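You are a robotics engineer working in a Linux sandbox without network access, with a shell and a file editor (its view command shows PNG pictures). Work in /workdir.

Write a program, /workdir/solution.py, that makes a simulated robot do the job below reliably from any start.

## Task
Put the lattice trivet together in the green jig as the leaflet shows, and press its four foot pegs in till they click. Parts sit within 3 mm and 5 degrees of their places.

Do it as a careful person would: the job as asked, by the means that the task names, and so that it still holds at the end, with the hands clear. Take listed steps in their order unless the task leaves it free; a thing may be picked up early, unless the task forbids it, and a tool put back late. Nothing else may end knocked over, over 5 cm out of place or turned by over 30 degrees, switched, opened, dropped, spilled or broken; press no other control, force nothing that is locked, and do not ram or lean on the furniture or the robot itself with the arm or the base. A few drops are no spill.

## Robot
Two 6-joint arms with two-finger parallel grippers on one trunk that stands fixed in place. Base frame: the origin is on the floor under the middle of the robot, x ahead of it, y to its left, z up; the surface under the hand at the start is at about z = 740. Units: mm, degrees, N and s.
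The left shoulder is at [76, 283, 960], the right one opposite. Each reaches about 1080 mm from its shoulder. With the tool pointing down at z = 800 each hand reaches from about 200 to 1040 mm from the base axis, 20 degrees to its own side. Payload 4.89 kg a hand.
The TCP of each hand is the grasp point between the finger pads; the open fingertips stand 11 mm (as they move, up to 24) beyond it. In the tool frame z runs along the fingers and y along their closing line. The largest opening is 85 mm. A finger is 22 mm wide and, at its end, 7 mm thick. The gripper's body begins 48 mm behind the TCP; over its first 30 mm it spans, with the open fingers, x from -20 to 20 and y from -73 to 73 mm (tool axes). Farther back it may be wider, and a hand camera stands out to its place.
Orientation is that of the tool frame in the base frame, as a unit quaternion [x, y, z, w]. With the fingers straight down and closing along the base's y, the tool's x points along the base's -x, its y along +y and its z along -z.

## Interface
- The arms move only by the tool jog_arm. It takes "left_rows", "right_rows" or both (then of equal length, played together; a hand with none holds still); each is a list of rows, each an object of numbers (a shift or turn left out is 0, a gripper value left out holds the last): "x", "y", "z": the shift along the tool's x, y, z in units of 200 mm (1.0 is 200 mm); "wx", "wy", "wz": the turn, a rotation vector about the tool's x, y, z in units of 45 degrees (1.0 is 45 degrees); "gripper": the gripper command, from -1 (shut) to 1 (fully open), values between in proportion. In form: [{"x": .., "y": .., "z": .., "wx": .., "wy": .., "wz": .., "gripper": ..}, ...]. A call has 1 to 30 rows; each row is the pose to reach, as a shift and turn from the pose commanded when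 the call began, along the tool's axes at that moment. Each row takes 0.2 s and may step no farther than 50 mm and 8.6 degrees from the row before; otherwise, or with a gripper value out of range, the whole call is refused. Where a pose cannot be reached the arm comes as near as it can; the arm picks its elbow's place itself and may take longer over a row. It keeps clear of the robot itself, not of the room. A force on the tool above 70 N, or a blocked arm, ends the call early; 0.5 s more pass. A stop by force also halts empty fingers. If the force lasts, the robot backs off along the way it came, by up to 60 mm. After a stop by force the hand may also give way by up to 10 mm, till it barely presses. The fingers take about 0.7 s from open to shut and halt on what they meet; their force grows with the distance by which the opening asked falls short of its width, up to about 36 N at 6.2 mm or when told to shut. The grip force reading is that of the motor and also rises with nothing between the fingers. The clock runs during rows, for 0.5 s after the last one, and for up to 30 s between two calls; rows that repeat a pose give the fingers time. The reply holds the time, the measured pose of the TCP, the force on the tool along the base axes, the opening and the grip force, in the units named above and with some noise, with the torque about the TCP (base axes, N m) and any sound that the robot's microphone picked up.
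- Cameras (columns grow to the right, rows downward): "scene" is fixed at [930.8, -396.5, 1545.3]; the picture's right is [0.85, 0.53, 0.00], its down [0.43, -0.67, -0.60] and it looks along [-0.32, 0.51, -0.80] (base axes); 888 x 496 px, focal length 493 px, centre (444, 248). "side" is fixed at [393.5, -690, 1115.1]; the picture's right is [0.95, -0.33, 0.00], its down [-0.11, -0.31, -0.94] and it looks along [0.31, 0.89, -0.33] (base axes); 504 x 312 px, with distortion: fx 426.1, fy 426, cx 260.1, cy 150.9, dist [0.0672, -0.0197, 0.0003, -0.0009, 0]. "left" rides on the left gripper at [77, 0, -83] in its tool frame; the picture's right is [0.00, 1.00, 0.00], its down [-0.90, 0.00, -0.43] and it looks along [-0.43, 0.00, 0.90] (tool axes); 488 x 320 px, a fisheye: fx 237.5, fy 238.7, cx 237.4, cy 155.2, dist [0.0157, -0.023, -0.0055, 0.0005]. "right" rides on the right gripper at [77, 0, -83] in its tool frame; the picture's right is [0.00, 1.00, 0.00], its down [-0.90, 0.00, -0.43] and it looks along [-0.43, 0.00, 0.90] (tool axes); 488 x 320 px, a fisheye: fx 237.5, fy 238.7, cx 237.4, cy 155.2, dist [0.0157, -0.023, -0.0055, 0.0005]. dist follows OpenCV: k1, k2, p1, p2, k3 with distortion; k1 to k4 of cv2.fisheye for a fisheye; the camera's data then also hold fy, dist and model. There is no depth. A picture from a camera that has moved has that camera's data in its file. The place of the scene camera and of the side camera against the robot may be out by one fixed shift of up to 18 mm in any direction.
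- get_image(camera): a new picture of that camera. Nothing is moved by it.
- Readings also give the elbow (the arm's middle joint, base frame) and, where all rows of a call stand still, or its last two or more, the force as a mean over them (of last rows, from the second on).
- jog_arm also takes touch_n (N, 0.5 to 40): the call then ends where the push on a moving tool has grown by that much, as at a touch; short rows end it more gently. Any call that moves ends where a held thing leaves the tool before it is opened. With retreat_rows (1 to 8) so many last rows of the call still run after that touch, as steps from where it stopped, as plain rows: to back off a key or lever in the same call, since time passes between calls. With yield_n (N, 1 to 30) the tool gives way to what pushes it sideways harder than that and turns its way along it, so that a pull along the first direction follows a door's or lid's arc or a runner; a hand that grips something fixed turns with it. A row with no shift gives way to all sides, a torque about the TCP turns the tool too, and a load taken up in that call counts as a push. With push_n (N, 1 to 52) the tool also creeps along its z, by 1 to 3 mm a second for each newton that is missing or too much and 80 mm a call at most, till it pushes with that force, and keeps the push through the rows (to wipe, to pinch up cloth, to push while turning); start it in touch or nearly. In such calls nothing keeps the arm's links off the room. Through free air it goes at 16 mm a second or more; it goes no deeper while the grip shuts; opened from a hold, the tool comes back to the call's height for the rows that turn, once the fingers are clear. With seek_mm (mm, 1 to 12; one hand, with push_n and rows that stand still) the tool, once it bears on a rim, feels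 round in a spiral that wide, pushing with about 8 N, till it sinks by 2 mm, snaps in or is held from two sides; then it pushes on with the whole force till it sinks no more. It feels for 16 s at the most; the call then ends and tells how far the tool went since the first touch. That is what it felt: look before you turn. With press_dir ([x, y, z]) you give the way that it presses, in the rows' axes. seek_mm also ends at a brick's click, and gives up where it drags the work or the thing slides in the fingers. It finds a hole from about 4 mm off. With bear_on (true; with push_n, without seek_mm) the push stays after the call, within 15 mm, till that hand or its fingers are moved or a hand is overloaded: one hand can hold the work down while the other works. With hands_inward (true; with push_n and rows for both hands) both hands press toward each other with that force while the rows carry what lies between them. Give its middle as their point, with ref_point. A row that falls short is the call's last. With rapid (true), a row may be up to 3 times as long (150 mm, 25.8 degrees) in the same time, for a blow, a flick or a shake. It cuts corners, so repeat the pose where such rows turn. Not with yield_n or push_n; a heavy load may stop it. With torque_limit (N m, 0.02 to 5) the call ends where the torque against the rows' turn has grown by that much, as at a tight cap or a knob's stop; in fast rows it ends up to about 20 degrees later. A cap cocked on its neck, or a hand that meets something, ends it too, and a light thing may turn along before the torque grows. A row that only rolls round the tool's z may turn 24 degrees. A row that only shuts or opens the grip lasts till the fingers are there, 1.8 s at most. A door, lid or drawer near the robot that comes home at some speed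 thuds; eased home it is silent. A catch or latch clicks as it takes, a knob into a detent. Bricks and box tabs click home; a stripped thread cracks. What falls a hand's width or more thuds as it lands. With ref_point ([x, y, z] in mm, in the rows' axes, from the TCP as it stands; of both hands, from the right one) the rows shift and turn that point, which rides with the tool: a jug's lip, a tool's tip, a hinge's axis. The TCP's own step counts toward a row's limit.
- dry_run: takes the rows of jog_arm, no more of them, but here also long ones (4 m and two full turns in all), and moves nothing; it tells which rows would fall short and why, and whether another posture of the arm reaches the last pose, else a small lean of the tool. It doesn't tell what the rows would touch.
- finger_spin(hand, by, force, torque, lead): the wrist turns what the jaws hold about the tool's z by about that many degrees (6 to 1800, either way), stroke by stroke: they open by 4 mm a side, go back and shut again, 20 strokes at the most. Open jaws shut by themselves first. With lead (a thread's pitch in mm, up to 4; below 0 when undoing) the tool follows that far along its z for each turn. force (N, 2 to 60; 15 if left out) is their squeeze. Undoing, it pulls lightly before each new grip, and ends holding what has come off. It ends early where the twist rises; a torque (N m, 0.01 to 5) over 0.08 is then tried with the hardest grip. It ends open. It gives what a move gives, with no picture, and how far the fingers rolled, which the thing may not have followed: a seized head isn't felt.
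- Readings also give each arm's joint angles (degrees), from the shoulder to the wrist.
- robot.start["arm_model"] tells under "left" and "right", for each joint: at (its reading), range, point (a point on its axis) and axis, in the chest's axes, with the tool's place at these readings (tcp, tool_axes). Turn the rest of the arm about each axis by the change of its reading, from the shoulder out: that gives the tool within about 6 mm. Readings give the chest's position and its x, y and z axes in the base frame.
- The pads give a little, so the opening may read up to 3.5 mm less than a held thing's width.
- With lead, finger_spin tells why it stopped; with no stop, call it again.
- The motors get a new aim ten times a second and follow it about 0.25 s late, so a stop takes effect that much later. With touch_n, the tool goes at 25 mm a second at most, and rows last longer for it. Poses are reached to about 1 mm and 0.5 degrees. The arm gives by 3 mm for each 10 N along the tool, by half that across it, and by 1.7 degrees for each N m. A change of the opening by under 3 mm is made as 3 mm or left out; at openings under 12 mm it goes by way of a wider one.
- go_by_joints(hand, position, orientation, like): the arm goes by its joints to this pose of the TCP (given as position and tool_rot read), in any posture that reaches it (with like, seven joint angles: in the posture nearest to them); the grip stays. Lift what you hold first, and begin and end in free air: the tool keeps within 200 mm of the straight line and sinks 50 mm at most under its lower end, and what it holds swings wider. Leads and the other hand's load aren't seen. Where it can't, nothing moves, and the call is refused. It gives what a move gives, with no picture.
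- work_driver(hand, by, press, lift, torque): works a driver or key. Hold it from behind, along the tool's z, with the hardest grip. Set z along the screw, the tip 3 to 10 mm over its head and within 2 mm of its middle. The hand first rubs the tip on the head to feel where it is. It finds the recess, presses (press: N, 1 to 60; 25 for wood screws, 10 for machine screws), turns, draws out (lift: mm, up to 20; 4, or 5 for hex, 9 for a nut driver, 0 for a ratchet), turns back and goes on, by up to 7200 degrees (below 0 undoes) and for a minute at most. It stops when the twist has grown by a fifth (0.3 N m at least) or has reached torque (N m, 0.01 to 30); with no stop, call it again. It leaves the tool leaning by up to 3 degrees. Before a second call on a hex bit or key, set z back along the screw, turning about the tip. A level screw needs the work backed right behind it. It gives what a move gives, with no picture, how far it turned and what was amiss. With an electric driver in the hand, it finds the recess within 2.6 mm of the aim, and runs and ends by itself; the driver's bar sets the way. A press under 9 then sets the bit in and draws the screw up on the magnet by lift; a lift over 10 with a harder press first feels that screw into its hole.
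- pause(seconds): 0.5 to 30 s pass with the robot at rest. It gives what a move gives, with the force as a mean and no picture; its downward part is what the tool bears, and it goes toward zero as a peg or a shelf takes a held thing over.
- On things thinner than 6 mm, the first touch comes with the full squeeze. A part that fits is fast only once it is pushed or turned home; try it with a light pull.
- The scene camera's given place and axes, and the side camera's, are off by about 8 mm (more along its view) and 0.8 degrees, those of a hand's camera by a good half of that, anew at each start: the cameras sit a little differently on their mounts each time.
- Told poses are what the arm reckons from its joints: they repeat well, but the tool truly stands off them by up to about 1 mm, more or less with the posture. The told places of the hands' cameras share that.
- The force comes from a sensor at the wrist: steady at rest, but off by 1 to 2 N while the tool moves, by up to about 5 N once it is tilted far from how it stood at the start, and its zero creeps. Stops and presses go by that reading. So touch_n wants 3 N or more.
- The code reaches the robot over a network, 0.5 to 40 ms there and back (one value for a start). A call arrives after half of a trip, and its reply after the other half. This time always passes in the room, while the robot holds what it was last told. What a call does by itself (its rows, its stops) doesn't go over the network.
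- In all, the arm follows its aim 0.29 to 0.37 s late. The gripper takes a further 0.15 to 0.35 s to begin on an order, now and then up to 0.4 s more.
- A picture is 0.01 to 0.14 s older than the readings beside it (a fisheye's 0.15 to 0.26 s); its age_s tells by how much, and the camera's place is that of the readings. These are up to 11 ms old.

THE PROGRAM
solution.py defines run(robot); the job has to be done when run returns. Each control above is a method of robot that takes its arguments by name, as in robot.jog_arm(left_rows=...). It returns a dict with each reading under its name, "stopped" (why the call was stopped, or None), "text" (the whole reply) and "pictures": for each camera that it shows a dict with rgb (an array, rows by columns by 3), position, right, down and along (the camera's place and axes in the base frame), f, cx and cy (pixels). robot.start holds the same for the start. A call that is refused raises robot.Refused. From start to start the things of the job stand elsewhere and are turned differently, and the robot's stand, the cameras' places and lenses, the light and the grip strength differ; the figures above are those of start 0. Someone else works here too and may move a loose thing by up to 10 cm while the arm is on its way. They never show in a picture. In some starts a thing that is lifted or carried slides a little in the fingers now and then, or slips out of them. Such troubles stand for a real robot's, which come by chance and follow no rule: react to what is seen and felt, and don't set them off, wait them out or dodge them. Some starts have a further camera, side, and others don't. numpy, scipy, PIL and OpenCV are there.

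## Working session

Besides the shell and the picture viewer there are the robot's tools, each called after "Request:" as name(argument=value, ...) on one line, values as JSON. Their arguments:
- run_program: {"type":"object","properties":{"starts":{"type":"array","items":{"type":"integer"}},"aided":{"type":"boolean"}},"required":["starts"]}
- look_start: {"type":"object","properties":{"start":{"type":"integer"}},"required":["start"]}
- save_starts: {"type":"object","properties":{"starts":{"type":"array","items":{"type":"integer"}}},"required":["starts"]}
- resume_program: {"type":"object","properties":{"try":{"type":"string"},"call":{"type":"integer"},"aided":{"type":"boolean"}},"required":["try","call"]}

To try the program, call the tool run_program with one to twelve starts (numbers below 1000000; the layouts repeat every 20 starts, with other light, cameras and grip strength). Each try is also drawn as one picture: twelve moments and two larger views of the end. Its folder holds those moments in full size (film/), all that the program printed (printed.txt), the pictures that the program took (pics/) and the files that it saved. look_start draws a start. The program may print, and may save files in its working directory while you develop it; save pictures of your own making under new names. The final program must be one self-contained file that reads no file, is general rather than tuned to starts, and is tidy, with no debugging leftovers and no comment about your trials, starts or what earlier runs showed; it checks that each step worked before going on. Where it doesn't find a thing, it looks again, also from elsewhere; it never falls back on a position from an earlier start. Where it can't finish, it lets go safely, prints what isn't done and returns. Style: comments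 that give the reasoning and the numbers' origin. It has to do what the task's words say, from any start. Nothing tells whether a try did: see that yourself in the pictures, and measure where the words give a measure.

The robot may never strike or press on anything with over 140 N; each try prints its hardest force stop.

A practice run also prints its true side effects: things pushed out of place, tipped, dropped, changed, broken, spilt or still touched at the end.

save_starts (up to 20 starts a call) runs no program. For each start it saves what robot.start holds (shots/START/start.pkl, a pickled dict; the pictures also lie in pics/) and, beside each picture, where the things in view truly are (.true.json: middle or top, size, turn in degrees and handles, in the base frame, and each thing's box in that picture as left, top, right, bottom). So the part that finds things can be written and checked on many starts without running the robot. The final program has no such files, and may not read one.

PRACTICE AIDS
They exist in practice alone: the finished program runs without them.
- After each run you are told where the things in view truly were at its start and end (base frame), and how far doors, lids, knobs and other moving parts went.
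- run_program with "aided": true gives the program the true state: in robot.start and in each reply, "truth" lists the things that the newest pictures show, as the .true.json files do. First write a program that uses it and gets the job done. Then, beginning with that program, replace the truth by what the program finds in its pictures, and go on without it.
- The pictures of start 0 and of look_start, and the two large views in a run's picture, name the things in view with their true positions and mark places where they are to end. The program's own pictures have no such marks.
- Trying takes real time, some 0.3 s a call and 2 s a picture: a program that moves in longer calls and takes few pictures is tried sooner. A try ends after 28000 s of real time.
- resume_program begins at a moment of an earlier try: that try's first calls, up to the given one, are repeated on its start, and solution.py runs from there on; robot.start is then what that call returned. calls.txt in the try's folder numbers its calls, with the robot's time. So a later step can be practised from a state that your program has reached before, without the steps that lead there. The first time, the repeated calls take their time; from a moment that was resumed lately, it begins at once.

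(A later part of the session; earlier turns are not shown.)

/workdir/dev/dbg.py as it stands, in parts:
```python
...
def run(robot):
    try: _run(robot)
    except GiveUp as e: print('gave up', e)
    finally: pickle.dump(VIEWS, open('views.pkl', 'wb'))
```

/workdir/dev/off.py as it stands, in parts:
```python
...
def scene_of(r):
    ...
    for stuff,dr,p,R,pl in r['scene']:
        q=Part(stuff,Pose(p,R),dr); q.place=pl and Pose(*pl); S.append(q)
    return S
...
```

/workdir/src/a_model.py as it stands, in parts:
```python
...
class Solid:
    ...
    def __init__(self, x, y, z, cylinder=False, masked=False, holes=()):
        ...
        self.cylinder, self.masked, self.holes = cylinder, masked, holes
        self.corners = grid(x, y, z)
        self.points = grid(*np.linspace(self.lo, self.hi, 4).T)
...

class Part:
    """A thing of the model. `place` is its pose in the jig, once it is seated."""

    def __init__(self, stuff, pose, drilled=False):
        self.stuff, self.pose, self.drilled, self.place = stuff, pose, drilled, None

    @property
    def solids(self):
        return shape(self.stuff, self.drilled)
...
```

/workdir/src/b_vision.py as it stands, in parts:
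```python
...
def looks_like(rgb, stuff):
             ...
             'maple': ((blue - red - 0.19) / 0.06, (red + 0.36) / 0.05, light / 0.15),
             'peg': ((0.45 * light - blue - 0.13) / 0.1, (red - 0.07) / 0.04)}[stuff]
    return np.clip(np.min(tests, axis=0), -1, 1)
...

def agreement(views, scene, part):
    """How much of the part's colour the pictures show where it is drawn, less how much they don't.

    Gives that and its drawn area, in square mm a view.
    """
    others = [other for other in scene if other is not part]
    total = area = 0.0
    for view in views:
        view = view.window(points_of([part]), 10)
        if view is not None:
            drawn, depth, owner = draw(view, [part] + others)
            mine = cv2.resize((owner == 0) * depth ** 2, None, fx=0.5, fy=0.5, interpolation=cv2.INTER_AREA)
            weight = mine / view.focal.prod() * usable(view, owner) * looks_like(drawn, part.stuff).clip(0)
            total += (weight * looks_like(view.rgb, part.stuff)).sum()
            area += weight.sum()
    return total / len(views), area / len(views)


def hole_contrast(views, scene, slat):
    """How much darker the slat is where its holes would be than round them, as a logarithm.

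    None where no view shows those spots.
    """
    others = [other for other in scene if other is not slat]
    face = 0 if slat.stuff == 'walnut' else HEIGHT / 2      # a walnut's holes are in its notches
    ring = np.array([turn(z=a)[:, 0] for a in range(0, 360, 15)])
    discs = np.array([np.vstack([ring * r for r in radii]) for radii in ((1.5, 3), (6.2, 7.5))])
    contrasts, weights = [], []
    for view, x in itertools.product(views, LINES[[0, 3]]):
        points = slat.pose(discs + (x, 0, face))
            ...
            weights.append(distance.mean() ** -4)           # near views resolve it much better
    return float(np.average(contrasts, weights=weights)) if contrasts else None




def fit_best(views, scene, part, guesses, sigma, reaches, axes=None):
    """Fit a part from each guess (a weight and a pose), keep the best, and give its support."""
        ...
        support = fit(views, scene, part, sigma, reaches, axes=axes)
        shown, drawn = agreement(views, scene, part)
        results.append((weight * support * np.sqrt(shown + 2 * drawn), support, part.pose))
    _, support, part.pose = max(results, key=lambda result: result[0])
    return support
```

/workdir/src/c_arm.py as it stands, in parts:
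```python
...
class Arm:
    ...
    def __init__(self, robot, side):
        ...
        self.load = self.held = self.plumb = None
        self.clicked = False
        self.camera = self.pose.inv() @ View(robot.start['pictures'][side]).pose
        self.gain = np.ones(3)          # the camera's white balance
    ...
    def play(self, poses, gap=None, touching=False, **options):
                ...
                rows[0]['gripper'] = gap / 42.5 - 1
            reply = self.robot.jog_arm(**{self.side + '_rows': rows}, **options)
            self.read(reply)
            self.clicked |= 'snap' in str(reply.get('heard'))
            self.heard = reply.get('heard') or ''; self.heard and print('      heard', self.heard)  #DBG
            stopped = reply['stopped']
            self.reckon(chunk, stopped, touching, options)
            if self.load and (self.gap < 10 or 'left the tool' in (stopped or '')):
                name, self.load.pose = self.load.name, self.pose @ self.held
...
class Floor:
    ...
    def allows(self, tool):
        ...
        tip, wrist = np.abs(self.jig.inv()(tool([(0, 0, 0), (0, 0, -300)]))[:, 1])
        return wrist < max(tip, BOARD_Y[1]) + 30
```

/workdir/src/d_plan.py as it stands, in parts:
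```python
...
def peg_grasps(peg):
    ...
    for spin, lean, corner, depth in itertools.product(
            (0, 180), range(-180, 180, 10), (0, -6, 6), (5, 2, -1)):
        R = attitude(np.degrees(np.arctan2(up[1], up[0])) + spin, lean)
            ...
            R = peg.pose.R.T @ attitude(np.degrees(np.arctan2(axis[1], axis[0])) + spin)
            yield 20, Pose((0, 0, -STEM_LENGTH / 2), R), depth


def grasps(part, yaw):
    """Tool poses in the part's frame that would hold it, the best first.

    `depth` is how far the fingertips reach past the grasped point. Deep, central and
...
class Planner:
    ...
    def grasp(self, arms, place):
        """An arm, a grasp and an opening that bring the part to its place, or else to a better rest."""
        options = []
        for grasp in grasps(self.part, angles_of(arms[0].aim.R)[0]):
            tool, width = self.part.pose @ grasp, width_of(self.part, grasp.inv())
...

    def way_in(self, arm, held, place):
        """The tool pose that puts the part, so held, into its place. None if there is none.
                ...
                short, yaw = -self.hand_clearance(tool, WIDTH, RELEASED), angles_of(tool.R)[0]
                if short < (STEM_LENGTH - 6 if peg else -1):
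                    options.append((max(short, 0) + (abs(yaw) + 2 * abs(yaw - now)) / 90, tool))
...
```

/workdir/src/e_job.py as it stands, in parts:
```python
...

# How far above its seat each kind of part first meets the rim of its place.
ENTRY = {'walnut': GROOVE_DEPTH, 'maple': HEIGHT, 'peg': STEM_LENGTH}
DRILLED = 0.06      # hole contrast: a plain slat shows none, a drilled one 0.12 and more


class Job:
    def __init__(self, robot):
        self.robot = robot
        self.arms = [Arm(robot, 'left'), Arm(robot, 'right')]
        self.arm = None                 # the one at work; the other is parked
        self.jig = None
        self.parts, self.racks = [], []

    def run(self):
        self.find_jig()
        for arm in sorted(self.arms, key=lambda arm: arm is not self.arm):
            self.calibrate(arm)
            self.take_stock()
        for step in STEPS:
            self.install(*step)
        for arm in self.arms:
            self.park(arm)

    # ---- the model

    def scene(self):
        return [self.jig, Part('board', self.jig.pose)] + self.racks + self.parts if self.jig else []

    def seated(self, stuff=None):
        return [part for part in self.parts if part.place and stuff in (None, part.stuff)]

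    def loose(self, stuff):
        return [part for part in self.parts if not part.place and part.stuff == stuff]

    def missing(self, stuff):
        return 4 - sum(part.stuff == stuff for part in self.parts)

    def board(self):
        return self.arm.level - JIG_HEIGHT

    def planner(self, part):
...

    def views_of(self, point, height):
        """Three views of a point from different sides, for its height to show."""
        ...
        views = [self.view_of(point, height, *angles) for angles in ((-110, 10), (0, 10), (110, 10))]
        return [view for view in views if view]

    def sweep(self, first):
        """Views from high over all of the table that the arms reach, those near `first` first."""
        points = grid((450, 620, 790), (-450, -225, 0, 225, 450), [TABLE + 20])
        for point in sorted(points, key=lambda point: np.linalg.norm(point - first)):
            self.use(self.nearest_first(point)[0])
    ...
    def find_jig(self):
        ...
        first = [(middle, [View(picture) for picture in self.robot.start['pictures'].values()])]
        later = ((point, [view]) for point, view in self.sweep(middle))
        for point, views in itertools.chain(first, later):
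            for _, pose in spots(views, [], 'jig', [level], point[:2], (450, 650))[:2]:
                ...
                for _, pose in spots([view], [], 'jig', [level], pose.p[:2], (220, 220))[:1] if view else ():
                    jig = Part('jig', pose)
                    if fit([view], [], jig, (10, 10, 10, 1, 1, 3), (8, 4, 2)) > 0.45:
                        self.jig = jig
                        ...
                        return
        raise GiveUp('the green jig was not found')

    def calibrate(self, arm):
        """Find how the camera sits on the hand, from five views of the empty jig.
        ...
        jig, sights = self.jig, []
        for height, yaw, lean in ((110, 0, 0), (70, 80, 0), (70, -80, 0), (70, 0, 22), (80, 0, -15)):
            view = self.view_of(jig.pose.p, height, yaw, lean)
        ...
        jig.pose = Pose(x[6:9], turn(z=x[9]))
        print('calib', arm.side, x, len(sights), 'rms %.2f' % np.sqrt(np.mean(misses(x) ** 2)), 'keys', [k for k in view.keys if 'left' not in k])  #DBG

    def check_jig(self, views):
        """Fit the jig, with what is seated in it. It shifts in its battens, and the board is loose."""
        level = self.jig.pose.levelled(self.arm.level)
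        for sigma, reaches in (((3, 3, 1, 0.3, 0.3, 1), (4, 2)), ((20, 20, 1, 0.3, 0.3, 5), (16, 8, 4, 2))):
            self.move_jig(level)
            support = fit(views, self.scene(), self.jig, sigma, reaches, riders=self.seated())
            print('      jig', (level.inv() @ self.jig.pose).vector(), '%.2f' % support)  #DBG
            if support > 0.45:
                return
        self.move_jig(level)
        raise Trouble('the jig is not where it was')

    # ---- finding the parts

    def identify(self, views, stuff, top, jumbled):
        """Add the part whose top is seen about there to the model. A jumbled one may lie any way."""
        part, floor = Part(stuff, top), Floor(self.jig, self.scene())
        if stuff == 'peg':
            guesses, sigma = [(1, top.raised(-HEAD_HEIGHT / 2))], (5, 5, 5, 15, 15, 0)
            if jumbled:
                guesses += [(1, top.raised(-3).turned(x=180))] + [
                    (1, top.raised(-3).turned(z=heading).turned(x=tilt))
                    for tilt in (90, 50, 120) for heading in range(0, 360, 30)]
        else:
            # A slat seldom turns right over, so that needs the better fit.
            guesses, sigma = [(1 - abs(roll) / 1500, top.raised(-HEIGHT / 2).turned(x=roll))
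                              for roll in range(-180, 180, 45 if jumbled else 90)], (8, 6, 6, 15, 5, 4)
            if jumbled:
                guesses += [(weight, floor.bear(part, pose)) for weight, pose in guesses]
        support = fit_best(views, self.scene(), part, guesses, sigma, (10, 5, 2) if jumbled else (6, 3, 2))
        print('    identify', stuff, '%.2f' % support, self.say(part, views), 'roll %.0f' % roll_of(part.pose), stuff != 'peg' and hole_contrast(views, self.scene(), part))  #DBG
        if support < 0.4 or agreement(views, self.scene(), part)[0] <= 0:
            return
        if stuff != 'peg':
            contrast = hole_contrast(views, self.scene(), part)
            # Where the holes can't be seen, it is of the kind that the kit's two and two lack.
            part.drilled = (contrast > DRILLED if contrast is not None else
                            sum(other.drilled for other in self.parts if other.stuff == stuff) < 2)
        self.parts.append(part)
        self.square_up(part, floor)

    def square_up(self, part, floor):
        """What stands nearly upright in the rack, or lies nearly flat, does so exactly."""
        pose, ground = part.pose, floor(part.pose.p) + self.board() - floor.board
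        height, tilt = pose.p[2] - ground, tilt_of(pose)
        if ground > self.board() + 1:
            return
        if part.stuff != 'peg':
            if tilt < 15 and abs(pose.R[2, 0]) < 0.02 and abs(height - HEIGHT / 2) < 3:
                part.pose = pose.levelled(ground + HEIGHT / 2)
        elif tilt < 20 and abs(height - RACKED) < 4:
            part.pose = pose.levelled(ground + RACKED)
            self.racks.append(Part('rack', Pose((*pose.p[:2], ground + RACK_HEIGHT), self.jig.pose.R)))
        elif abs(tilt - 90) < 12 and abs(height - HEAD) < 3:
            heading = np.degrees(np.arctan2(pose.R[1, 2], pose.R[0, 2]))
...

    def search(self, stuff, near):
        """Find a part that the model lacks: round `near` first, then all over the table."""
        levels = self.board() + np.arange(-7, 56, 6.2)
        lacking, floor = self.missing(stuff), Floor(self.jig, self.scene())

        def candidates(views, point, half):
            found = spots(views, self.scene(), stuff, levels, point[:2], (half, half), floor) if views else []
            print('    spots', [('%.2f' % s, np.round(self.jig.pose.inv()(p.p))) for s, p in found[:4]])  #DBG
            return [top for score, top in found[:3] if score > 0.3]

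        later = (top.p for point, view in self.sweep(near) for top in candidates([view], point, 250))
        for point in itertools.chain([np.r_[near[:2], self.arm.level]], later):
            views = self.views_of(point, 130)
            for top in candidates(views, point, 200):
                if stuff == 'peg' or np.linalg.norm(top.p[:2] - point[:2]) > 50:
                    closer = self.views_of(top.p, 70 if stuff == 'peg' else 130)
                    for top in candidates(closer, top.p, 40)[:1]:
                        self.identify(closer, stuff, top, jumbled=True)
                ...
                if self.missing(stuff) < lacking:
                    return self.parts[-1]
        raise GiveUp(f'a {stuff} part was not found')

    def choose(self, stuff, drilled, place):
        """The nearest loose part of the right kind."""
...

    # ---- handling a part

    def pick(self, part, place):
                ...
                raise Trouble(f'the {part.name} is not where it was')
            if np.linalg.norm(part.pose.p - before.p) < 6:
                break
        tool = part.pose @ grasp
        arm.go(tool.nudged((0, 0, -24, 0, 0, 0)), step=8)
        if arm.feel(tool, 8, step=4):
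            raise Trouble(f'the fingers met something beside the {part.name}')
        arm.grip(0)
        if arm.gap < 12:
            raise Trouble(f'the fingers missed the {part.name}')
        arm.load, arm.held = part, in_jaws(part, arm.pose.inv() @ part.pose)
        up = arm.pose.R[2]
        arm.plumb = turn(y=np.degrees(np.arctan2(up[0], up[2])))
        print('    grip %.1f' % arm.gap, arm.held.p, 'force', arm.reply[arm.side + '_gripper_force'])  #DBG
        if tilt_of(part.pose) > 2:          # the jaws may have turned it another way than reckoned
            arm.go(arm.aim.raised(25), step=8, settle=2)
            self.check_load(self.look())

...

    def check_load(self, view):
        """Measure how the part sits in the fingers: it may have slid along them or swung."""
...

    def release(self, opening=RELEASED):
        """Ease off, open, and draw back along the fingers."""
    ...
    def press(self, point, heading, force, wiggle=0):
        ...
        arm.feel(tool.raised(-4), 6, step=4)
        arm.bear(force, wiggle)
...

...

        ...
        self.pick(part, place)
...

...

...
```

```bash
cd /workdir/dev; cp -r ../src /tmp/src_011; python3 - <<'E'
from ed import sub
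sub('a_model.py',
("class Part:","    @property\n    def solids"),'''class Part:
    """A thing of the model. `place` is its pose in the jig, once it is seated."""

    def __init__(self, stuff, pose):
        self.stuff, self.pose, self.place = stuff, pose, None
        self.drilled, self.holes_seen = False, 0.0      # the verdict, and the evidence for it

''')
sub('b_vision.py',
"((0.45 * light - blue - 0.13) / 0.1, (red - 0.07) / 0.04)","((0.25 * light - blue - 0.12) / 0.1, (red + 0.06 * light - 0.11) / 0.04)",
"if contrasts else None\n\n\n\n\n","if contrasts else None\n\n\n")
sub('c_arm.py',
"""        self.clicked = False
        self.camera""","""        self.clicked, self.gripped = False, 0       # a peg's click was heard; the load's width
        self.camera""",
"""            reply = self.robot.jog_arm(**{self.side + '_rows': rows}, **options)
""","""            try:
                reply = self.robot.jog_arm(**{self.side + '_rows': rows}, **options)
            except self.robot.Refused as refusal:
                raise Trouble(f'a move was refused: {refusal}') from None
""",
"(self.gap < 10 or","(self.gap < self.gripped / 2 or",
"max(tip, BOARD_Y[1]) + 30\n\n\n","max(tip, BOARD_Y[1]) + 30\n")
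sub('d_plan.py',
"(0, -6, 6), (5, 2, -1)):","(0, -6, 6), (5, 2, -1, -3)):",
"""            yield 20, Pose((0, 0, -STEM_LENGTH / 2), R), depth
""","""            yield 20, Pose((0, 0, -STEM_LENGTH / 2), R), depth
    if axis[2] < -0.3:                      # head down in a cell of the lattice, only its stem
        for spin, lean, depth in itertools.product(range(0, 360, 30), (0, 20, -20, 35, -35), (5, 2)):
            R = peg.pose.R.T @ attitude(spin, lean)
            yield 20 + 20 * abs(R[2, 1]), Pose((0, 0, -HEAD_HEIGHT / 2 - STEM_LENGTH + 4), R), depth
""",
("    def way_in(self","        options = []\n        for spin in range(0, 360, 30 if"),'''    def way_in(self, arm, held, place, allowed=None):
        """The tool pose that puts the part, so held, into its place. None if there is none.

        A slat fits either way round, a peg in any. The hand may land `allowed` mm before
        the part is home. A peg only has to be 6 mm in: the fingertips press it on from there.
        """
        peg, now = self.part.stuff == 'peg', angles_of((self.part.pose @ held.inv()).R)[0]
        if allowed is None:
            allowed = STEM_LENGTH - 6 if peg else -1
''',
"if short < (STEM_LENGTH - 6 if peg else -1):","if short < allowed:")

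sub('e_job.py',
("# How far above its seat each kind","    # ---- the model"),'''# How far above its seat each kind of part first meets the rim of its place.
ENTRY = {'walnut': GROOVE_DEPTH, 'maple': HEIGHT, 'peg': STEM_LENGTH}
CATCH = 6           # a peg stops up to so far above its seat, on its catch or on the lower slat
DRILLED = 0.06      # hole contrast: a plain slat shows none, a drilled one 0.12 and more
SPARE_TRIES = 24    # two for each step


class Job:
    def __init__(self, robot):
        self.robot = robot
        self.arms = [Arm(robot, 'left'), Arm(robot, 'right')]
        self.arm = None                 # the one at work; the other is parked
        self.jig = None
        self.parts, self.racks = [], []
        self.in_work = None             # the part whose step is under way
        self.last_seen = None           # where that one was, after its step failed
        self.only_pressed = False       # that step had left the part lying and only pressed it

    def run(self):
        self.find_jig()
        for arm in sorted(self.arms, key=lambda arm: arm is not self.arm):
            self.calibrate(arm)
            self.take_stock()
        inspected = False
        for _ in range(len(STEPS) + SPARE_TRIES):
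            try:
                if self.in_work:
                    self.start_over()
                for stuff in ENTRY:
                    while self.missing(stuff):
                        self.search(stuff, self.jig.pose.p if self.last_seen is None else self.last_seen)
                if self.to_do():
                    self.install(*self.to_do()[0])
                elif inspected:
                    return
                else:
                    inspected = True
                    self.inspect()
            except Trouble as trouble:
                print(f'{trouble}; trying again')
        raise GiveUp('too many tries failed')

''',
"""    def board(self):""","""    def to_do(self):
        filled = [part.place for part in self.seated()]
        return [step for step in STEPS if step[2] not in filled]

    def board(self):""",
("    def sweep(self, first):","        for point in sorted(points"),'''    def sweep(self, points, first):
        """Views from high over these points, those near `first` first."""
''',
"""        later = ((point, [view]) for point, view in self.sweep(middle))
""","""        table = grid((450, 620, 790), (-450, -225, 0, 225, 450), [level])
        later = ((point, [view]) for point, view in self.sweep(table, middle))
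""",
("                    jig = Part('jig', pose)\n","        raise GiveUp('the green jig"),'''                    pose = self.locate(view, pose)
                    if pose:
                        self.jig = Part('jig', pose.levelled(pose.p[2]))
                        return
''',
"    def calibrate(self, arm):",'''    @staticmethod
    def locate(view, guess):
        """The empty jig's pose by one view, or None. A raw camera may put it 20 mm off the guess."""
        results = []
        for shift in sorted(grid((0, -12, 12), (0, -12, 12), [0]), key=np.linalg.norm):
            jig = Part('jig', Pose(guess.p + shift, guess.R))
            results.append((fit([view], [], jig, (20, 20, 20, 3, 3, 5), (12, 6, 4, 2)), jig.pose))
            if results[-1][0] > 0.8:
                break
        support, pose = max(results, key=lambda result: result[0])
        print('      locate', len(results), '%.2f' % support)  #DBG
        return pose if support > 0.5 else None

    def calibrate(self, arm):''',
("        for height, yaw, lean in ((110","        corners = grid"),'''        for height, yaw, lean in ((110, 0, 0), (70, 80, 0), (70, -80, 0), (70, 0, 22), (80, 0, -15),
                                  (100, 50, 15), (100, -50, 15), (120, 110, 0), (120, -110, 0)):
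            view = len(sights) < 5 and self.view_of(jig.pose.p, height, yaw, lean)
            seen = view and self.locate(view, jig.pose)
            if seen:
                sights.append((view.pose, view.pose.inv() @ seen))
        if len(sights) < 4:
            raise GiveUp(f'the {arm.side} camera does not show the jig clearly')
''',
""" 'rms %.2f' % np.sqrt(np.mean(misses(x) ** 2)), 'keys', [k for k in view.keys if 'left' not in k])""",""" 'rms %.2f' % np.sqrt(np.mean(misses(x) ** 2)))""",
("    def check_jig(self, views):","    # ---- finding the parts"),'''    def check_jig(self, views):
        """Fit the jig, with what is seated in it. It shifts in its battens, and the board is loose."""
        level = self.jig.pose.levelled(self.arm.level)

        def fits(guess, sigma, reaches):
            self.move_jig(guess)
            support = fit(views, self.scene(), self.jig, sigma, reaches, riders=self.seated())
            print('      jig', (level.inv() @ self.jig.pose).vector(), '%.2f' % support)  #DBG
            return support > 0.45

        if fits(level, (3, 3, 1, 0.3, 0.3, 1), (4, 2)):
            return
        found = spots(views, [], 'jig', [level.p[2]], level.p[:2], (250, 250))[:1]
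        if not any(fits(guess, (20, 20, 1, 0.3, 0.3, 5), (16, 8, 4, 2))
                   for guess in [level] + [pose for _, pose in found]):
            self.move_jig(level)
            raise Trouble('the jig does not show where it was')
        moved = self.jig.pose.levelled(level.p[2]) @ level.inv()
        if np.linalg.norm(self.jig.pose.p - level.p) > 4:       # beyond its play: the board moved
            for part in self.racks + self.parts:
                if not part.place:
                    part.pose = moved @ part.pose

    def check_seated(self, views):
        """What is seated but doesn't show in its place counts as loose, and its step is done anew."""
        for part in self.seated():
            shown, drawn = agreement(views, self.scene(), part)
            shown < 0.4 * drawn and print('      seated?', part.name, part.place.p[:2], '%.0f of %.0f' % (shown, drawn))  #DBG
            if drawn > 100 and shown < -0.3 * drawn:
                part.place = None
                raise Trouble(f'a {part.name} does not show in its place')

    def inspect(self):
        views = self.views_of(self.jig.pose.p, 130)
        self.check_jig(views)
        self.check_seated(views)

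''',
("        if stuff != 'peg':\n            contrast = hole_contrast","    def square_up"),'''        self.parts.append(part)
        self.square_up(part, floor)
        self.judge_holes(views, part, 0.3 if jumbled else 1)

    def judge_holes(self, views, part, weight):
        """Add what the views show of a slat's holes. Of each wood, the likeliest two are drilled."""
        if part.stuff == 'peg':
            return
        contrast = hole_contrast(views, self.scene(), part)
        if contrast is not None:
            part.holes_seen += weight * np.clip(contrast / DRILLED - 1, -1, 1)
        slats = [slat for slat in self.parts if slat.stuff == part.stuff]
        for rank, slat in enumerate(sorted(slats, key=lambda slat: -slat.holes_seen)):
            slat.drilled = rank < 2

''',
("    def search(self, stuff, near):","        for point in itertools.chain([np.r_"),'''    def search(self, stuff, near):
        """Find a part that the model lacks: round `near` first, then all over the board."""
        levels = self.board() + np.arange(-7, 56, 6.2)
        lacking, floor = self.missing(stuff), Floor(self.jig, self.scene())
        # A part may be moved by 100 mm. Farther off the board lie other people's wooden things.
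        lo, hi = np.transpose([BOARD_X, BOARD_Y]) + [[-100], [100]]

        def candidates(views, point, half):
            found = spots(views, self.scene(), stuff, levels, point[:2], (half, half), floor) if views else []
            print('    spots', [('%.2f' % s, np.round(self.jig.pose.inv()(p.p))) for s, p in found[:4]])  #DBG
            # A peg's spot scores 1/3 where it is merely hidden.
            return [top for score, top in found[:3] if score > (0.36 if stuff == 'peg' else 0.25)
                    and np.all(np.abs(2 * self.jig.pose.inv()(top.p)[:2] - lo - hi) < hi - lo)]

        board = self.jig.pose(grid((-70, 130), (-330, -110, 110, 330), [0]))
        later = (top.p for point, view in self.sweep(board, near) for top in candidates([view], point, 250))
''',
"""                    return self.parts[-1]
""","""                    return
""",
("    def choose(self","    # ---- handling a part"),"",
"""            if np.linalg.norm(part.pose.p - before.p) < 6:
                break
""","""            if np.linalg.norm(part.pose.p - before.p) < 6:
                break
        askew, drilled = tilt_of(part.pose) > 2, part.drilled
        self.judge_holes(views, part, 0.3 if askew else 2)
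        if part.drilled != drilled:
            raise Trouble(f'seen from close by, that one is a {part.name}')
""",
"        if arm.gap < 12:\n","        if arm.gap < STEM:\n",
"        arm.load, arm.held = part, in_jaws(part, arm.pose.inv() @ part.pose)\n","        arm.load, arm.gripped = part, arm.gap\n        arm.held = in_jaws(part, arm.pose.inv() @ part.pose)\n",
"        if tilt_of(part.pose) > 2:          # the jaws","        if askew:                           # the jaws",
"            self.check_load(self.look())","            self.check_load(self.look(), in_doubt=True)",
("    def check_load(self, view):","    def release("),'''    def check_load(self, view, in_doubt):
        """Measure how the part sits in the fingers.

        The grasp tells its depth and swing better than one picture does. So they are
        fitted only in doubt, and changed only where that explains the picture clearly better.
        """
        arm, part = self.arm, self.arm.load
        scene, peg = self.scene(), part.stuff == 'peg'
        grasped, reaches = arm.pose @ arm.held, (4, 2) if peg else (8, 4, 2)
        axes = arm.pose.R @ arm.plumb       # y across the jaws, z upright when the part was taken
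        best = 0.25, grasped                # with less support than that, the picture says nothing

        def consider(shifts, sigma, margin):
            nonlocal best
            guesses = [(1 - 0.004 * np.abs(v).sum(), Pose(grasped.p + axes @ v[:3], turn(*axes @ v[3:]) @ grasped.R))
                       for v in shifts]
            support = fit_best([view], scene, part, guesses, sigma, reaches, axes=axes)
            print('      load', len(shifts), (part.pose.p - grasped.p) @ axes, turn_of(part.pose.R @ grasped.R.T) @ axes, '%.2f' % support, self.say(part, [view]), 'gap', arm.gap)  #DBG
            if support > best[0] + margin:
                best = support, part.pose

        consider(np.zeros((1, 6)), (3, 1, 0, 0.3, 0, 0.5), 0)
        # A peg is dark in the hand's shadow, so little of its outline may show even where all is well.
        if in_doubt or best[0] < 0.4 and not peg:
            consider(np.zeros((1, 6)), (3, 1, 2, 0.5, 5, 0.5), 0.06)
            if best[0] < 0.4:
                rolls = [0] if peg else (0, -25, 25)
                consider(grid((0, -6, 6), [0], (0, -5), rolls, (0, -8, 8, -20, 20), [0]),
                         (4, 1, 3, 10 * (not peg), 6, 1), 0.1)
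        part.pose = best[1]
        if part.pose is grasped and not peg:
            raise Trouble(f'the {part.name} does not sit in the fingers as it should')
        arm.held = arm.pose.inv() @ part.pose

    def mates(self, part, place):
        """The seated slats that this part has to fit."""
        if part.stuff == 'peg':
            return [mate for mate in self.seated('maple') if mate.place.p[1] == place.p[1]]
        return self.seated('walnut') if part.stuff == 'maple' else []

    def sight(self, place, in_doubt=False):
        """The tool pose that seats the held part, by a picture of both it and its place."""
        arm, part, view = self.arm, self.arm.load, self.look()
        self.check_jig([view])
        self.check_load(view, in_doubt)
        self.check_seated([view])
        # What is seated has 0.5 mm of play, so aim midway between where the mates really are.
        shifts = []
        for mate in self.mates(part, place):
            fit([view], self.scene(), mate, (0.5, 0.5, 0.1, 0.1, 0.1, 0.2), (3, 2))
            shifts.append((self.jig.pose.inv() @ mate.pose @ mate.place.inv())(place.p) - place.p)
        if shifts:
            place = Pose(place.p + (np.max(shifts, 0) + np.min(shifts, 0)) * (0.5, 0.5, 0), place.R)
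        tool = self.planner(part).way_in(arm, arm.held, place, allowed=max(ENTRY[part.stuff] - 5, 3))
        if tool is None:
            raise Trouble(f'the {part.name} has slid too far in the fingers')
        return tool

    def seat(self, place):
        """Lower the held part into its place. Where it stops on a rim, feel round, then look again."""
        arm, part = self.arm, self.arm.load
        entry = ENTRY[part.stuff]
        home = CATCH * (part.stuff == 'peg') + 1.5
        tool = self.sight(place)
        # The same picture would err the same way, so later tries step 1 mm to each side.
        for attempt, offset in enumerate(((0, 0), (0, 0), (1, 0), (-1, 0), (0, 1), (0, -1))):
            arm.go(tool.raised(entry + 6), step=5, settle=2)
            tool = self.sight(place, in_doubt=attempt > 0)
            tool = Pose(tool.p + (*offset, 0), tool.R)
            arm.go(tool.raised(entry + 4), step=3)
            arm.feel(tool.raised(-3), 6)
            t1 = arm.pose.p[2] - tool.p[2]  #DBG
            for force, wiggle in ((6, 0), (5, 2.5), (5, 2.5)):
                arm.bear(force, wiggle)
                left = arm.pose.p[2] - tool.p[2]
                print('    touch', attempt, wiggle, '%.1f %.1f' % (t1, left), (arm.pose.p - tool.p)[:2], arm.heard)  #DBG
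                if left < home:
                    return
            # It is in, too, if the hand has landed first. And a part may have slid 3 mm down the
            # fingers: if it stops that high once more, the press will tell.
            landing = -self.planner(part).hand_clearance(tool, arm.gap)
            if left < landing + 1.5 or attempt and left < home + 2.5:
                return
            if left > entry + 1:            # it bears on the rim, which tells how low it hangs
                arm.held = arm.pose.inv() @ (arm.pose @ arm.held).raised(entry - left)
                tool = tool.raised(left - entry)
            arm.go(arm.aim.raised(tool.p[2] + entry + 6 - arm.aim.p[2]), step=5, settle=0)
        for mate in self.mates(part, place):    # the fault may be theirs: check them anew
            mate.place = None
        raise Trouble(f'the {part.name} does not go in')

''',
"""        arm.feel(tool.raised(-4), 6, step=4)
        arm.bear(force, wiggle)
""","""        touched = arm.feel(tool.raised(-4), 6, step=4)
        if touched and arm.pose.p[2] - tool.p[2] < 13:      # what stands higher isn't started
            arm.bear(force, wiggle)
""",
("    def finish(self, part, place):","    def is_started"),'''    def press_slat(self, pose):
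        """Press a slat down on both sides of its middle. Gives how far it stands proud."""
        for force, wiggle in ((8, 0), (8, 2.5), (20, 0)):
            proud = [self.press(pose((x, 0, HEIGHT / 2)), pose.yaw(), force, wiggle) for x in both(46)]
            # The fingers give by 0.07 mm for each N.
            proud = max(np.add(proud, 0.07 * force), key=abs)
            if not SEATED < proud < 12:
                break
        return proud

    def press_peg(self, peg, place):
        """Press a peg till it clicks, which takes 15 to 20 N. Gives how far it stands proud."""
        arm, top = self.arm, (self.jig.pose @ place)((0, 0, HEAD_HEIGHT / 2))
        for force, wiggle in ((28, 0), (20, 2), (40, 0)):
            proud = self.press(top, 0, force, wiggle) + 0.07 * force
            if arm.clicked or not -SEATED < proud < 13:
                break
        if arm.clicked or abs(proud) > SEATED:
            return proud
        # No click was heard, yet it feels home: a picture has to say so too.
        arm.go(arm.aim, gap=RELEASED + 20, settle=2)
        views = [self.look()]
        self.check_jig(views)
        pose = self.jig.pose @ place
        guesses = [(1, pose.raised(dz)) for dz in (0, 4, 8)]
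        support = fit_best(views, self.scene(), peg, guesses, (0.5, 0.5, 2, 1, 1, 0), (4, 2))
        print('    peg after', peg.pose.p - pose.p, '%.2f' % support, self.say(peg, views))  #DBG
        return max(proud, peg.pose.p[2] - pose.p[2])

''',
"        self.arm.clicked = False\n        tool = self.planner(part).way_in","        tool = self.planner(part).way_in",
("    def install(self",None),'''    def install(self, stuff, drilled, place):
        """One step of the leaflet, with the nearest part of that kind, or one that lies on others."""
        goal = self.jig.pose(place.p)
        part = self.in_work = min((part for part in self.loose(stuff) if part.drilled == drilled),
                                  key=lambda part: np.linalg.norm(part.pose.p - goal) - 30 * part.pose.p[2])
        print('==', part.name, place.p[:2], 'time', self.arm.reply['time'])  #DBG
        for arm in self.arms:
            arm.clicked = False
        self.only_pressed = not self.only_pressed and self.is_started(part, place)
        if self.only_pressed:
            self.use(self.nearest_first(goal)[0])
        else:
            self.bring(part, place)
        proud = self.press_peg(part, place) if stuff == 'peg' else self.press_slat(self.jig.pose @ place)
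        if abs(proud) > SEATED:
            raise Trouble(f'the {part.name} is {proud:.0f} mm off its seat')
        part.place, part.pose = place, self.jig.pose @ place
        part.holes_seen = np.inf if drilled else -np.inf
        self.in_work, self.only_pressed = None, False

    def start_over(self):
        """After a failed step: empty the hand, and forget where the part lies, to look for it anew."""
        self.free_hand()
        self.last_seen = self.in_work.pose.p
        self.parts.remove(self.in_work)
        self.in_work = None
        self.check_jig(self.views_of(self.jig.pose.p, 130, sides=[0]))

    def free_hand(self):
        arm = self.arm
        try:
            if arm.load:
                self.put_down()
        except Trouble as trouble:
            print(trouble)
        if arm.load or STEM < arm.gap < RELEASED - 3:
            self.release()
        arm.go(arm.aim.nudged((0, 0, -30, 0, 0, 0)), step=10, settle=0)

    def withdraw(self):
        """Lay down whatever is held, and take both hands clear."""
        for arm in sorted(self.arms, key=lambda arm: arm is not self.arm):
            try:
                if arm is self.arm:
                    self.free_hand()
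                self.park(arm)
            except Trouble as trouble:
                print(trouble)


def run(robot):
    job = Job(robot)
    try:
        job.run()
    except (GiveUp, Trouble) as reason:
        print(f'Stopped: {reason}')
    finally:
        job.withdraw()
    for stuff, drilled, place in job.to_do():
        print(f'Not done: the {name_of(stuff, drilled)} at {place.p[:2].tolist()} in the jig')
    if not job.to_do():
        print('The trivet is together and its four pegs are home.')
''',
"SPARE_TRIES = 24","SEATED = 2.2        # a part reads within 1 mm of its seat, and one on a rim 3.5 mm or more above it\nSPARE_TRIES = 24",
("    def views_of(self","        return [view for view in views if view]"),'''    def views_of(self, point, height, sides=(-110, 0, 110)):
        """Views of a point from different sides, for its height to show."""
        self.use(self.nearest_first(point)[0])
        views = [self.view_of(point, height, yaw, 10) for yaw in sides]
''')
s=open('off.py').read().replace("q=Part(stuff,Pose(p,R),dr);","q=Part(stuff,Pose(p,R)); q.drilled=dr;"); open('off.py','w').write(s)
s=open('dbg.py').read().replace("""    except GiveUp as e: print('gave up', e)\n""",""); open('dbg.py','w').write(s)
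E
./build.sh dev/dbg.py
cat > t20.py <<'E'
from t12 import *
sol.print=lambda *a:None
import collections
for s in (40,41,43,44,45,46,47,48,49,50,51,52):
    R=load('011_start%d'%s); rat=collections.defaultdict(list); loc=[]
    for i,r in enumerate(R[:70]):
        S=scene_of(r)
        if not S: continue
        v=unpack(r['view'])
        if i<14 and (r['level'] is None):
            sol.print=lambda *a: loc.append('%s:%s'%a[1:])
            Job.locate(v,S[0].pose)
        if r['load'] is not None and np.linalg.norm(v.hand[0].pose.p-S[0].pose.p)<130:
            for p in S:
                if p.place:
                    a,b=agreement([v],S,p)
                    if b>100: rat[p.stuff].append(a/b)
    print(s,*loc); print('    ',{k:np.percentile(x,[0,10,50]) for k,x in rat.items()})
E
python3 t20.py
```

```text
1643 solution.py
40 1:0.97 3:0.98 4:0.96 1:0.98 1:0.99 1:0.98 1:0.97 1:0.99 1:1.00 1:0.99
     {}
41 1:0.98 1:0.99 1:0.99 1:1.00 1:1.00 1:0.97 1:0.98 1:0.98 1:1.00 1:0.99
     {'walnut': array([-0.3,  0.2,  0.5]), 'maple': array([-0.3, -0.1,  0.4])}
43 1:0.99 1:0.99 1:0.99 1:1.00 1:1.00 1:0.97 1:0.99 1:0.94 1:0.99 1:0.99
     {'walnut': array([-0.9, -0.1,  0.5]), 'maple': array([-0.1,  0.1,  0.7]), 'peg': array([0.6, 0.6, 0.6])}
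44 1:0.98 1:0.98 2:0.95 1:1.00 1:0.99 1:0.99 1:0.98 1:0.99 1:1.00 1:1.00
     {'walnut': array([-0.8, -0.1,  0.6]), 'maple': array([-0.3,  0.1,  0.8]), 'peg': array([0.6, 0.6, 0.7])}
45 1:0.97 1:0.98 1:0.97 1:1.00 1:0.99 1:0.97 1:0.95 1:0.95 1:0.99 1:0.99
     {'walnut': array([-0.1,  0.5,  0.7]), 'maple': array([-0.4, -0.2,  0.4])}
46 1:0.98 1:1.00 1:0.98 1:0.99 1:1.00 1:0.97 1:0.97 1:0.97 1:0.99 1:0.99
     {'walnut': array([0. , 0.2, 0.7]), 'maple': array([-1. , -1. ,  0.4])}
47 1:0.99 1:0.99 1:0.98 1:1.00 1:1.00 1:0.98 1:0.96 1:0.95 1:1.00 1:0.99
     {'walnut': array([-0.9, -0.4,  0.6]), 'maple': array([-0.2,  0.2,  0.9]), 'peg': array([0.2, 0.3, 0.4])}
48 1:0.98 1:1.00 1:0.98 1:1.00 1:1.00 1:0.98 1:0.99 1:0.99 1:0.99 1:1.00
     {'walnut': array([-0.9, -0.1,  0.6]), 'maple': array([-0.5, -0.4,  0.5]), 'peg': array([0.6, 0.6, 0.7])}
49 1:0.98 1:0.99 1:0.95 1:1.00 1:1.00 1:0.99 1:0.97 1:0.99 1:1.00 1:0.99
     {'walnut': array([-0.3,  0.2,  0.6]), 'maple': array([-0.7, -0.6, -0.3])}
50 1:1.00 1:1.00 1:0.99 1:1.00 1:1.00 1:1.00 1:1.00 1:0.98 1:1.00 1:1.00
     {'walnut': array([-0.6,  0. ,  0.6]), 'maple': array([-0.1,  0.1,  0.4])}
51 1:0.96 1:0.98 1:0.93 1:0.99 1:0.98 1:0.96 1:0.97 1:0.96 1:0.99 1:0.97
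     {'walnut': array([-0.9, -0.5,  0.1]), 'maple': array([-1. , -1. ,  0.2]), 'peg': array([0.3, 0.3, 0.4])}
52 1:0.99 1:1.00 1:0.99 1:1.00 1:1.00 1:0.99 1:1.00 1:1.00 1:1.00 1:0.99
     {'walnut': array([-0.9, -0.5,  0.4]), 'maple': array([-1. , -0.8,  0.6]), 'peg': array([0.5, 0.5, 0.5])}
```

```bash
cd /workdir/dev; cat > gain.py <<'E'
from off import *
def gain(views, scene, part, sl=.3, sc=.15, blur=10):
    others=[o for o in scene if o is not part]; total=area=0
    for view in views:
        view=view.window(points_of([part]),14)
        if view is None: continue
        (drawn,depth,owner),(bare,_,_)=draw(view,[part]+others),draw(view,others)
        ok=usable(view,owner).astype('f4'); mine=(owner==0)
        if not mine.any(): continue
        w=ok*np.median(depth[mine])**2/view.focal.prod()
        seen=np.log(cv2.GaussianBlur(view.rgb,None,.7)+8)
        for sign,im in ((-1,drawn),(1,bare)):
            r=seen-np.log(cv2.GaussianBlur(im,None,1.1)+8)
            l=r.mean(2); c=r-l[...,None]
            m=cv2.GaussianBlur(l*ok,None,blur)/(cv2.GaussianBlur(ok,None,blur)+1e-3)
            e=((l-m)/sl)**2+(c**2).sum(2)/sc**2
            total+=sign*(e/(1+e)*w).sum()
        area+=(w*mine[::2,::2]).sum()
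    return total/len(views),area/len(views)
if __name__=='__main__':
  import collections
  cases=[]
  for s in (41,43,46,49,51,52):
    R=load('011_start%d'%s)
    for i,r in enumerate(R[:70]):
        S=scene_of(r)
        if not S or r['load'] is None or i%2: continue
        v=unpack(r['view'])
        if np.linalg.norm(v.hand[0].pose.p-S[0].pose.p)<130: cases.append((v,S))
  for par in ((.3,.15,10),(.3,.25,10),(.5,.2,20)):
    rat=collections.defaultdict(list)
    for v,S in cases:
        for p in S:
            if p.place:
                a,b=gain([v],S,p,*par)
                if b>100: rat[p.stuff].append(a/b)
        for stuff,dr,pl in STEPS[sum(bool(p.place) for p in S)+1:][:3]:
            p=Part(stuff,S[0].pose@pl); p.drilled=dr; a,b=gain([v],S,p,*par)
            if b>100: rat['no '+stuff].append(a/b)
    print(par); [print('    ',k,len(x),np.percentile(x,[0,10,50,90,100])) for k,x in sorted(rat.items())]
E
python3 gain.py
```

```text
(0.3, 0.15, 10)
     maple 114 [0.07 0.21 0.54 0.67 0.72]
     no maple 85 [-0.59 -0.55 -0.39 -0.23 -0.15]
     no peg 19 [-0.69 -0.63 -0.5  -0.3  -0.25]
     no walnut 36 [-0.97 -0.91 -0.68 -0.58 -0.45]
     peg 6 [0.33 0.35 0.37 0.53 0.62]
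     walnut 186 [0.13 0.35 0.47 0.55 0.82]
(0.3, 0.25, 10)
     maple 114 [0.16 0.29 0.57 0.68 0.72]
     no maple 85 [-0.61 -0.59 -0.41 -0.28 -0.23]
     no peg 19 [-0.69 -0.63 -0.52 -0.42 -0.36]
     no walnut 36 [-0.94 -0.9  -0.72 -0.65 -0.55]
     peg 6 [0.41 0.41 0.44 0.56 0.66]
     walnut 186 [0.21 0.41 0.5  0.6  0.92]
(0.5, 0.2, 20)
     maple 114 [0.15 0.26 0.61 0.73 0.79]
     no maple 85 [-0.71 -0.64 -0.51 -0.35 -0.27]
     no peg 19 [-0.67 -0.63 -0.54 -0.35 -0.3 ]
     no walnut 36 [-0.94 -0.89 -0.72 -0.63 -0.52]
     peg 6 [0.45 0.46 0.48 0.59 0.66]
     walnut 186 [0.19 0.42 0.54 0.61 0.68]
```

```bash
cd /workdir/dev; python3 - <<'E'
from ed import sub
sub('b_vision.py',
("def agreement(","def hole_contrast"),'''def agreement(views, scene, part):
    """How much better the pictures are explained with the part in the model than without it.

    Gives that and the part's drawn area, in square mm a view. The first is about half
    the second where the part is there, and as far below 0 where it isn't.
    """
    others = [other for other in scene if other is not part]
    total = area = 0.0
    for view in views:
        view = view.window(points_of([part]), 14)
        if view is None:
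            continue
        drawn, depth, owner = draw(view, [part] + others)
        if not np.any(owner == 0):
            continue
        weight = (usable(view, owner) * np.median(depth[owner == 0]) ** 2 / view.focal.prod()).astype(np.float32)
        seen = np.log(cv2.GaussianBlur(view.rgb, None, 0.7) + 8)
        for sign, model in ((-1, drawn), (1, draw(view, others)[0])):
            miss = seen - np.log(cv2.GaussianBlur(model, None, 1.1) + 8)
            light = miss.mean(2)
            # Shadows change the light widely and the hue a little; no pixel counts more than once.
            shadow = cv2.blur(light * weight, (61, 61)) / (cv2.blur(weight, (61, 61)) + 1e-6)
            error = ((light - shadow) / 0.5) ** 2 + (((miss - light[..., None]) / 0.2) ** 2).sum(2)
            total += sign * (weight * error / (1 + error)).sum()
        area += weight[owner[::2, ::2] == 0].sum()
    return total / len(views), area / len(views)


''',
"""        shown, drawn = agreement(views, scene, part)
        results.append((weight * support * np.sqrt(shown + 2 * drawn), support, part.pose))
""","""        gain = max(agreement(views, scene, part)[0], 1) if len(guesses) > 1 else 1
        results.append((weight * support * gain, support, part.pose))
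""")
sub('e_job.py',"shown < 0.4 * drawn and print","drawn > 100 and shown < 0.1 * drawn and print","shown < -0.3 * drawn","shown < -0.1 * drawn",
"""        print('    identify', stuff, '%.2f' % support, self.say""","""        shown, drawn = agreement(views, self.scene(), part)
        print('    identify', stuff, '%.2f' % support, '%.0f/%.0f' % (shown, drawn), self.say""",
"if support < 0.4 or agreement(views, self.scene(), part)[0] <= 0:","if support < 0.35 or shown < 0.15 * drawn:")
E
./build.sh dev/dbg.py; cat > t21.py <<'E'
from t12 import *
R=load('010_start22')
for i in (24,27,30,45,48,51,54): redo(R,[i,i+1,i+2],'walnut')
R=load('010_start21')
for i in (62,65,70,73): redo(R,[i,i+1,i+2],'peg')
for run,ids in (('011_start41',(58,67)),('011_start49',(52,55)),('011_start46',(47,50)),('011_start45',(56,59))):
    R=load(run)
    for i in ids: redo(R,[i,i+1,i+2],'peg')
E
python3 t21.py 2>&1 | grep -v '^      [0-9]' | cut -c1-170
```

```text
1654 solution.py
[24, 25, 26] [('0.81', array([-48., 192.,   4.])), ('0.22', array([ 94., 245.,   4.])), ('0.21', array([-103.,   -4.,   17.]))] 3.5s
    identify walnut 0.96 798/2821 @[-48. 191.   1.] tilt 4 err [-0.2 -0.2 -0.8] tt 3 roll -2 0.0001483833490057473
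[27, 28, 29] [('0.78', array([-49., 191.,   4.])), ('0.23', array([ 95., 248.,   4.])), ('0.16', array([-102.,   13.,   35.]))] 3.6s
    identify walnut 0.94 895/3054 @[-48. 191.   1.] tilt 3 err [-0.4 -0.2 -0.6] tt 3 roll -1 -0.04686116226305784
[30, 31, 32] [('0.79', array([-49., 192.,   4.])), ('0.23', array([ 95., 244.,   4.])), ('0.16', array([-103.,    6.,   23.]))] 4.6s
    identify walnut 0.92 894/3088 @[-48. 191.   1.] tilt 3 err [-0.2 -0.3 -0.7] tt 3 roll -0 -0.06812636350147291
[45, 46, 47] [('0.74', array([-128.,  267.,  -15.])), ('0.23', array([ 78., 248.,  17.])), ('0.17', array([-18., 116.,   4.]))] 4.7s
    identify walnut 0.91 1003/2950 @[-128.  267.  -24.] tilt 0 err [ 0. -0. -1.] tt 0 roll -0 -0.04944179944126352
[48, 49, 50] [('0.90', array([-130.,  267.,  -15.])), ('0.23', array([ 60., 250.,  23.])), ('0.22', array([ 32., 251.,  42.]))] 3.6s
    identify walnut 0.86 1183/3210 @[-128.  267.  -24.] tilt 3 err [-0.  -0.1 -0.7] tt 0 roll 3 -0.08150534951052092
[51, 52, 53] [('0.90', array([-130.,  267.,  -15.])), ('0.25', array([ 64., 249.,  23.])), ('0.24', array([ 40., 251.,  42.]))] 3.1s
    identify walnut 0.86 1348/3236 @[-128.  267.  -24.] tilt 3 err [-0.2 -0.  -1.3] tt 0 roll 3 -0.07590493216316548
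[54, 55, 56] [('0.89', array([-130.,  267.,  -15.])), ('0.24', array([ 64., 250.,  23.])), ('0.23', array([ 40., 252.,  42.]))] 3.2s
    identify walnut 0.91 1337/3260 @[-128.  267.  -24.] tilt 2 err [ 0.1 -0.  -1.3] tt 0 roll 2 -0.07009810778034117
[62, 63, 64] [('0.85', array([-104., -229.,   -1.])), ('0.27', array([-116., -103.,   42.])), ('0.27', array([ -70., -108.,    5.]))] 0.4s
    identify peg 0.64 215/325 @[-103. -235.   -5.] tilt 93 err [-0.5 -0.6 -0.4] tt 90 roll 93 False
[65, 66, 67] [('0.88', array([-103., -227.,   -1.])), ('0.29', array([-121., -117.,   42.])), ('0.28', array([ -33., -229.,   42.]))] 0.5s
    identify peg 0.65 214/312 @[-103. -234.   -5.] tilt 90 err [-0.3 -0.4 -0.4] tt 90 roll 90 False
[70, 71, 72] [('0.87', array([   2., -199.,   -2.])), ('0.28', array([-66., -77.,  36.])), ('0.28', array([ -64., -111.,    5.]))] 0.4s
    identify peg 0.59 239/321 @[   2. -191.   -6.] tilt 92 err [-0.5 -0.4 -0.2] tt 90 roll 92 False
[73, 74, 75] [('0.88', array([   1., -199.,   -2.])), ('0.28', array([ -55., -121.,   23.])), ('0.26', array([-105.,  -83.,   -2.]))] 0.6s
    identify peg 0.62 211/316 @[   2. -192.   -5.] tilt 93 err [-0.3 -0.9  0.8] tt 90 roll 93 False
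[58, 59, 60] [('0.63', array([ 43., -43.,  11.])), ('0.31', array([107.,  13.,  36.])), ('0.29', array([-77., -63.,  41.]))] 0.4s
    identify peg 0.41 194/268 @[ 45. -42.  15.] tilt 174 err [0.2 0.8 0.4] tt 180 roll -174 False
[67, 68, 69] [('0.59', array([ 46., -44.,  17.])), ('0.31', array([-102.,  -34.,   41.])), ('0.28', array([102., -60.,   5.]))] 0.4s
    identify peg 0.36 175/267 @[ 46. -43.  16.] tilt 175 err [ 1.3 -0.4  1. ] tt 180 roll -175 False
[52, 53, 54] [('0.90', array([  5., -40.,  16.])), ('0.30', array([167.,  74.,  -1.])), ('0.29', array([141.,  80.,  23.]))] 0.4s
    identify peg 0.57 220/290 @[  2. -44.  11.] tilt 49 err [ 0.1 -1.   0.7] tt 49 roll 49 False
[55, 56, 57] [('0.85', array([  5., -39.,  16.])), ('0.32', array([  56., -111.,   28.])), ('0.28', array([101.,  -8.,   4.]))] 0.4s
    identify peg 0.35 177/272 @[  3. -42.   9.] tilt 47 err [ 1.1  0.5 -1.1] tt 49 roll 47 False
[47, 48, 49] [('0.86', array([133., -69.,   5.])), ('0.33', array([109.,   5.,  43.])), ('0.29', array([-81., -57.,  36.]))] 0.7s
    identify peg 0.52 149/294 @[127. -73.  -1.] tilt 74 err [ 1.  -3.2 -3.4] tt 60 roll 74 False
[50, 51, 52] [('0.90', array([133., -69.,   5.])), ('0.28', array([  13., -125.,   42.])), ('0.27', array([143.,  63.,  24.]))] 0.6s
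    identify peg 0.50 161/277 @[125. -70.   2.] tilt 60 err [-0.3 -0.4 -0.8] tt 60 roll 60 False
[56, 57, 58] [('0.78', array([ 78., -69.,  37.])), ('0.32', array([109.,   6.,  43.])), ('0.28', array([-84., -63.,  36.]))] 0.5s
    identify peg 0.40 141/262 @[ 78. -68.  29.] tilt 5 err [-1.9  0.8 -1.6] tt 0 roll 0 False
[59, 60, 61] [('0.82', array([ 79., -69.,  37.])), ('0.31', array([ -40., -114.,   24.])), ('0.30', array([47., 75., 30.]))] 0.5s
    identify peg 0.68 153/245 @[ 79. -69.  30.] tilt 1 err [-1.   0.5 -0.3] tt 0 roll -1 False
```

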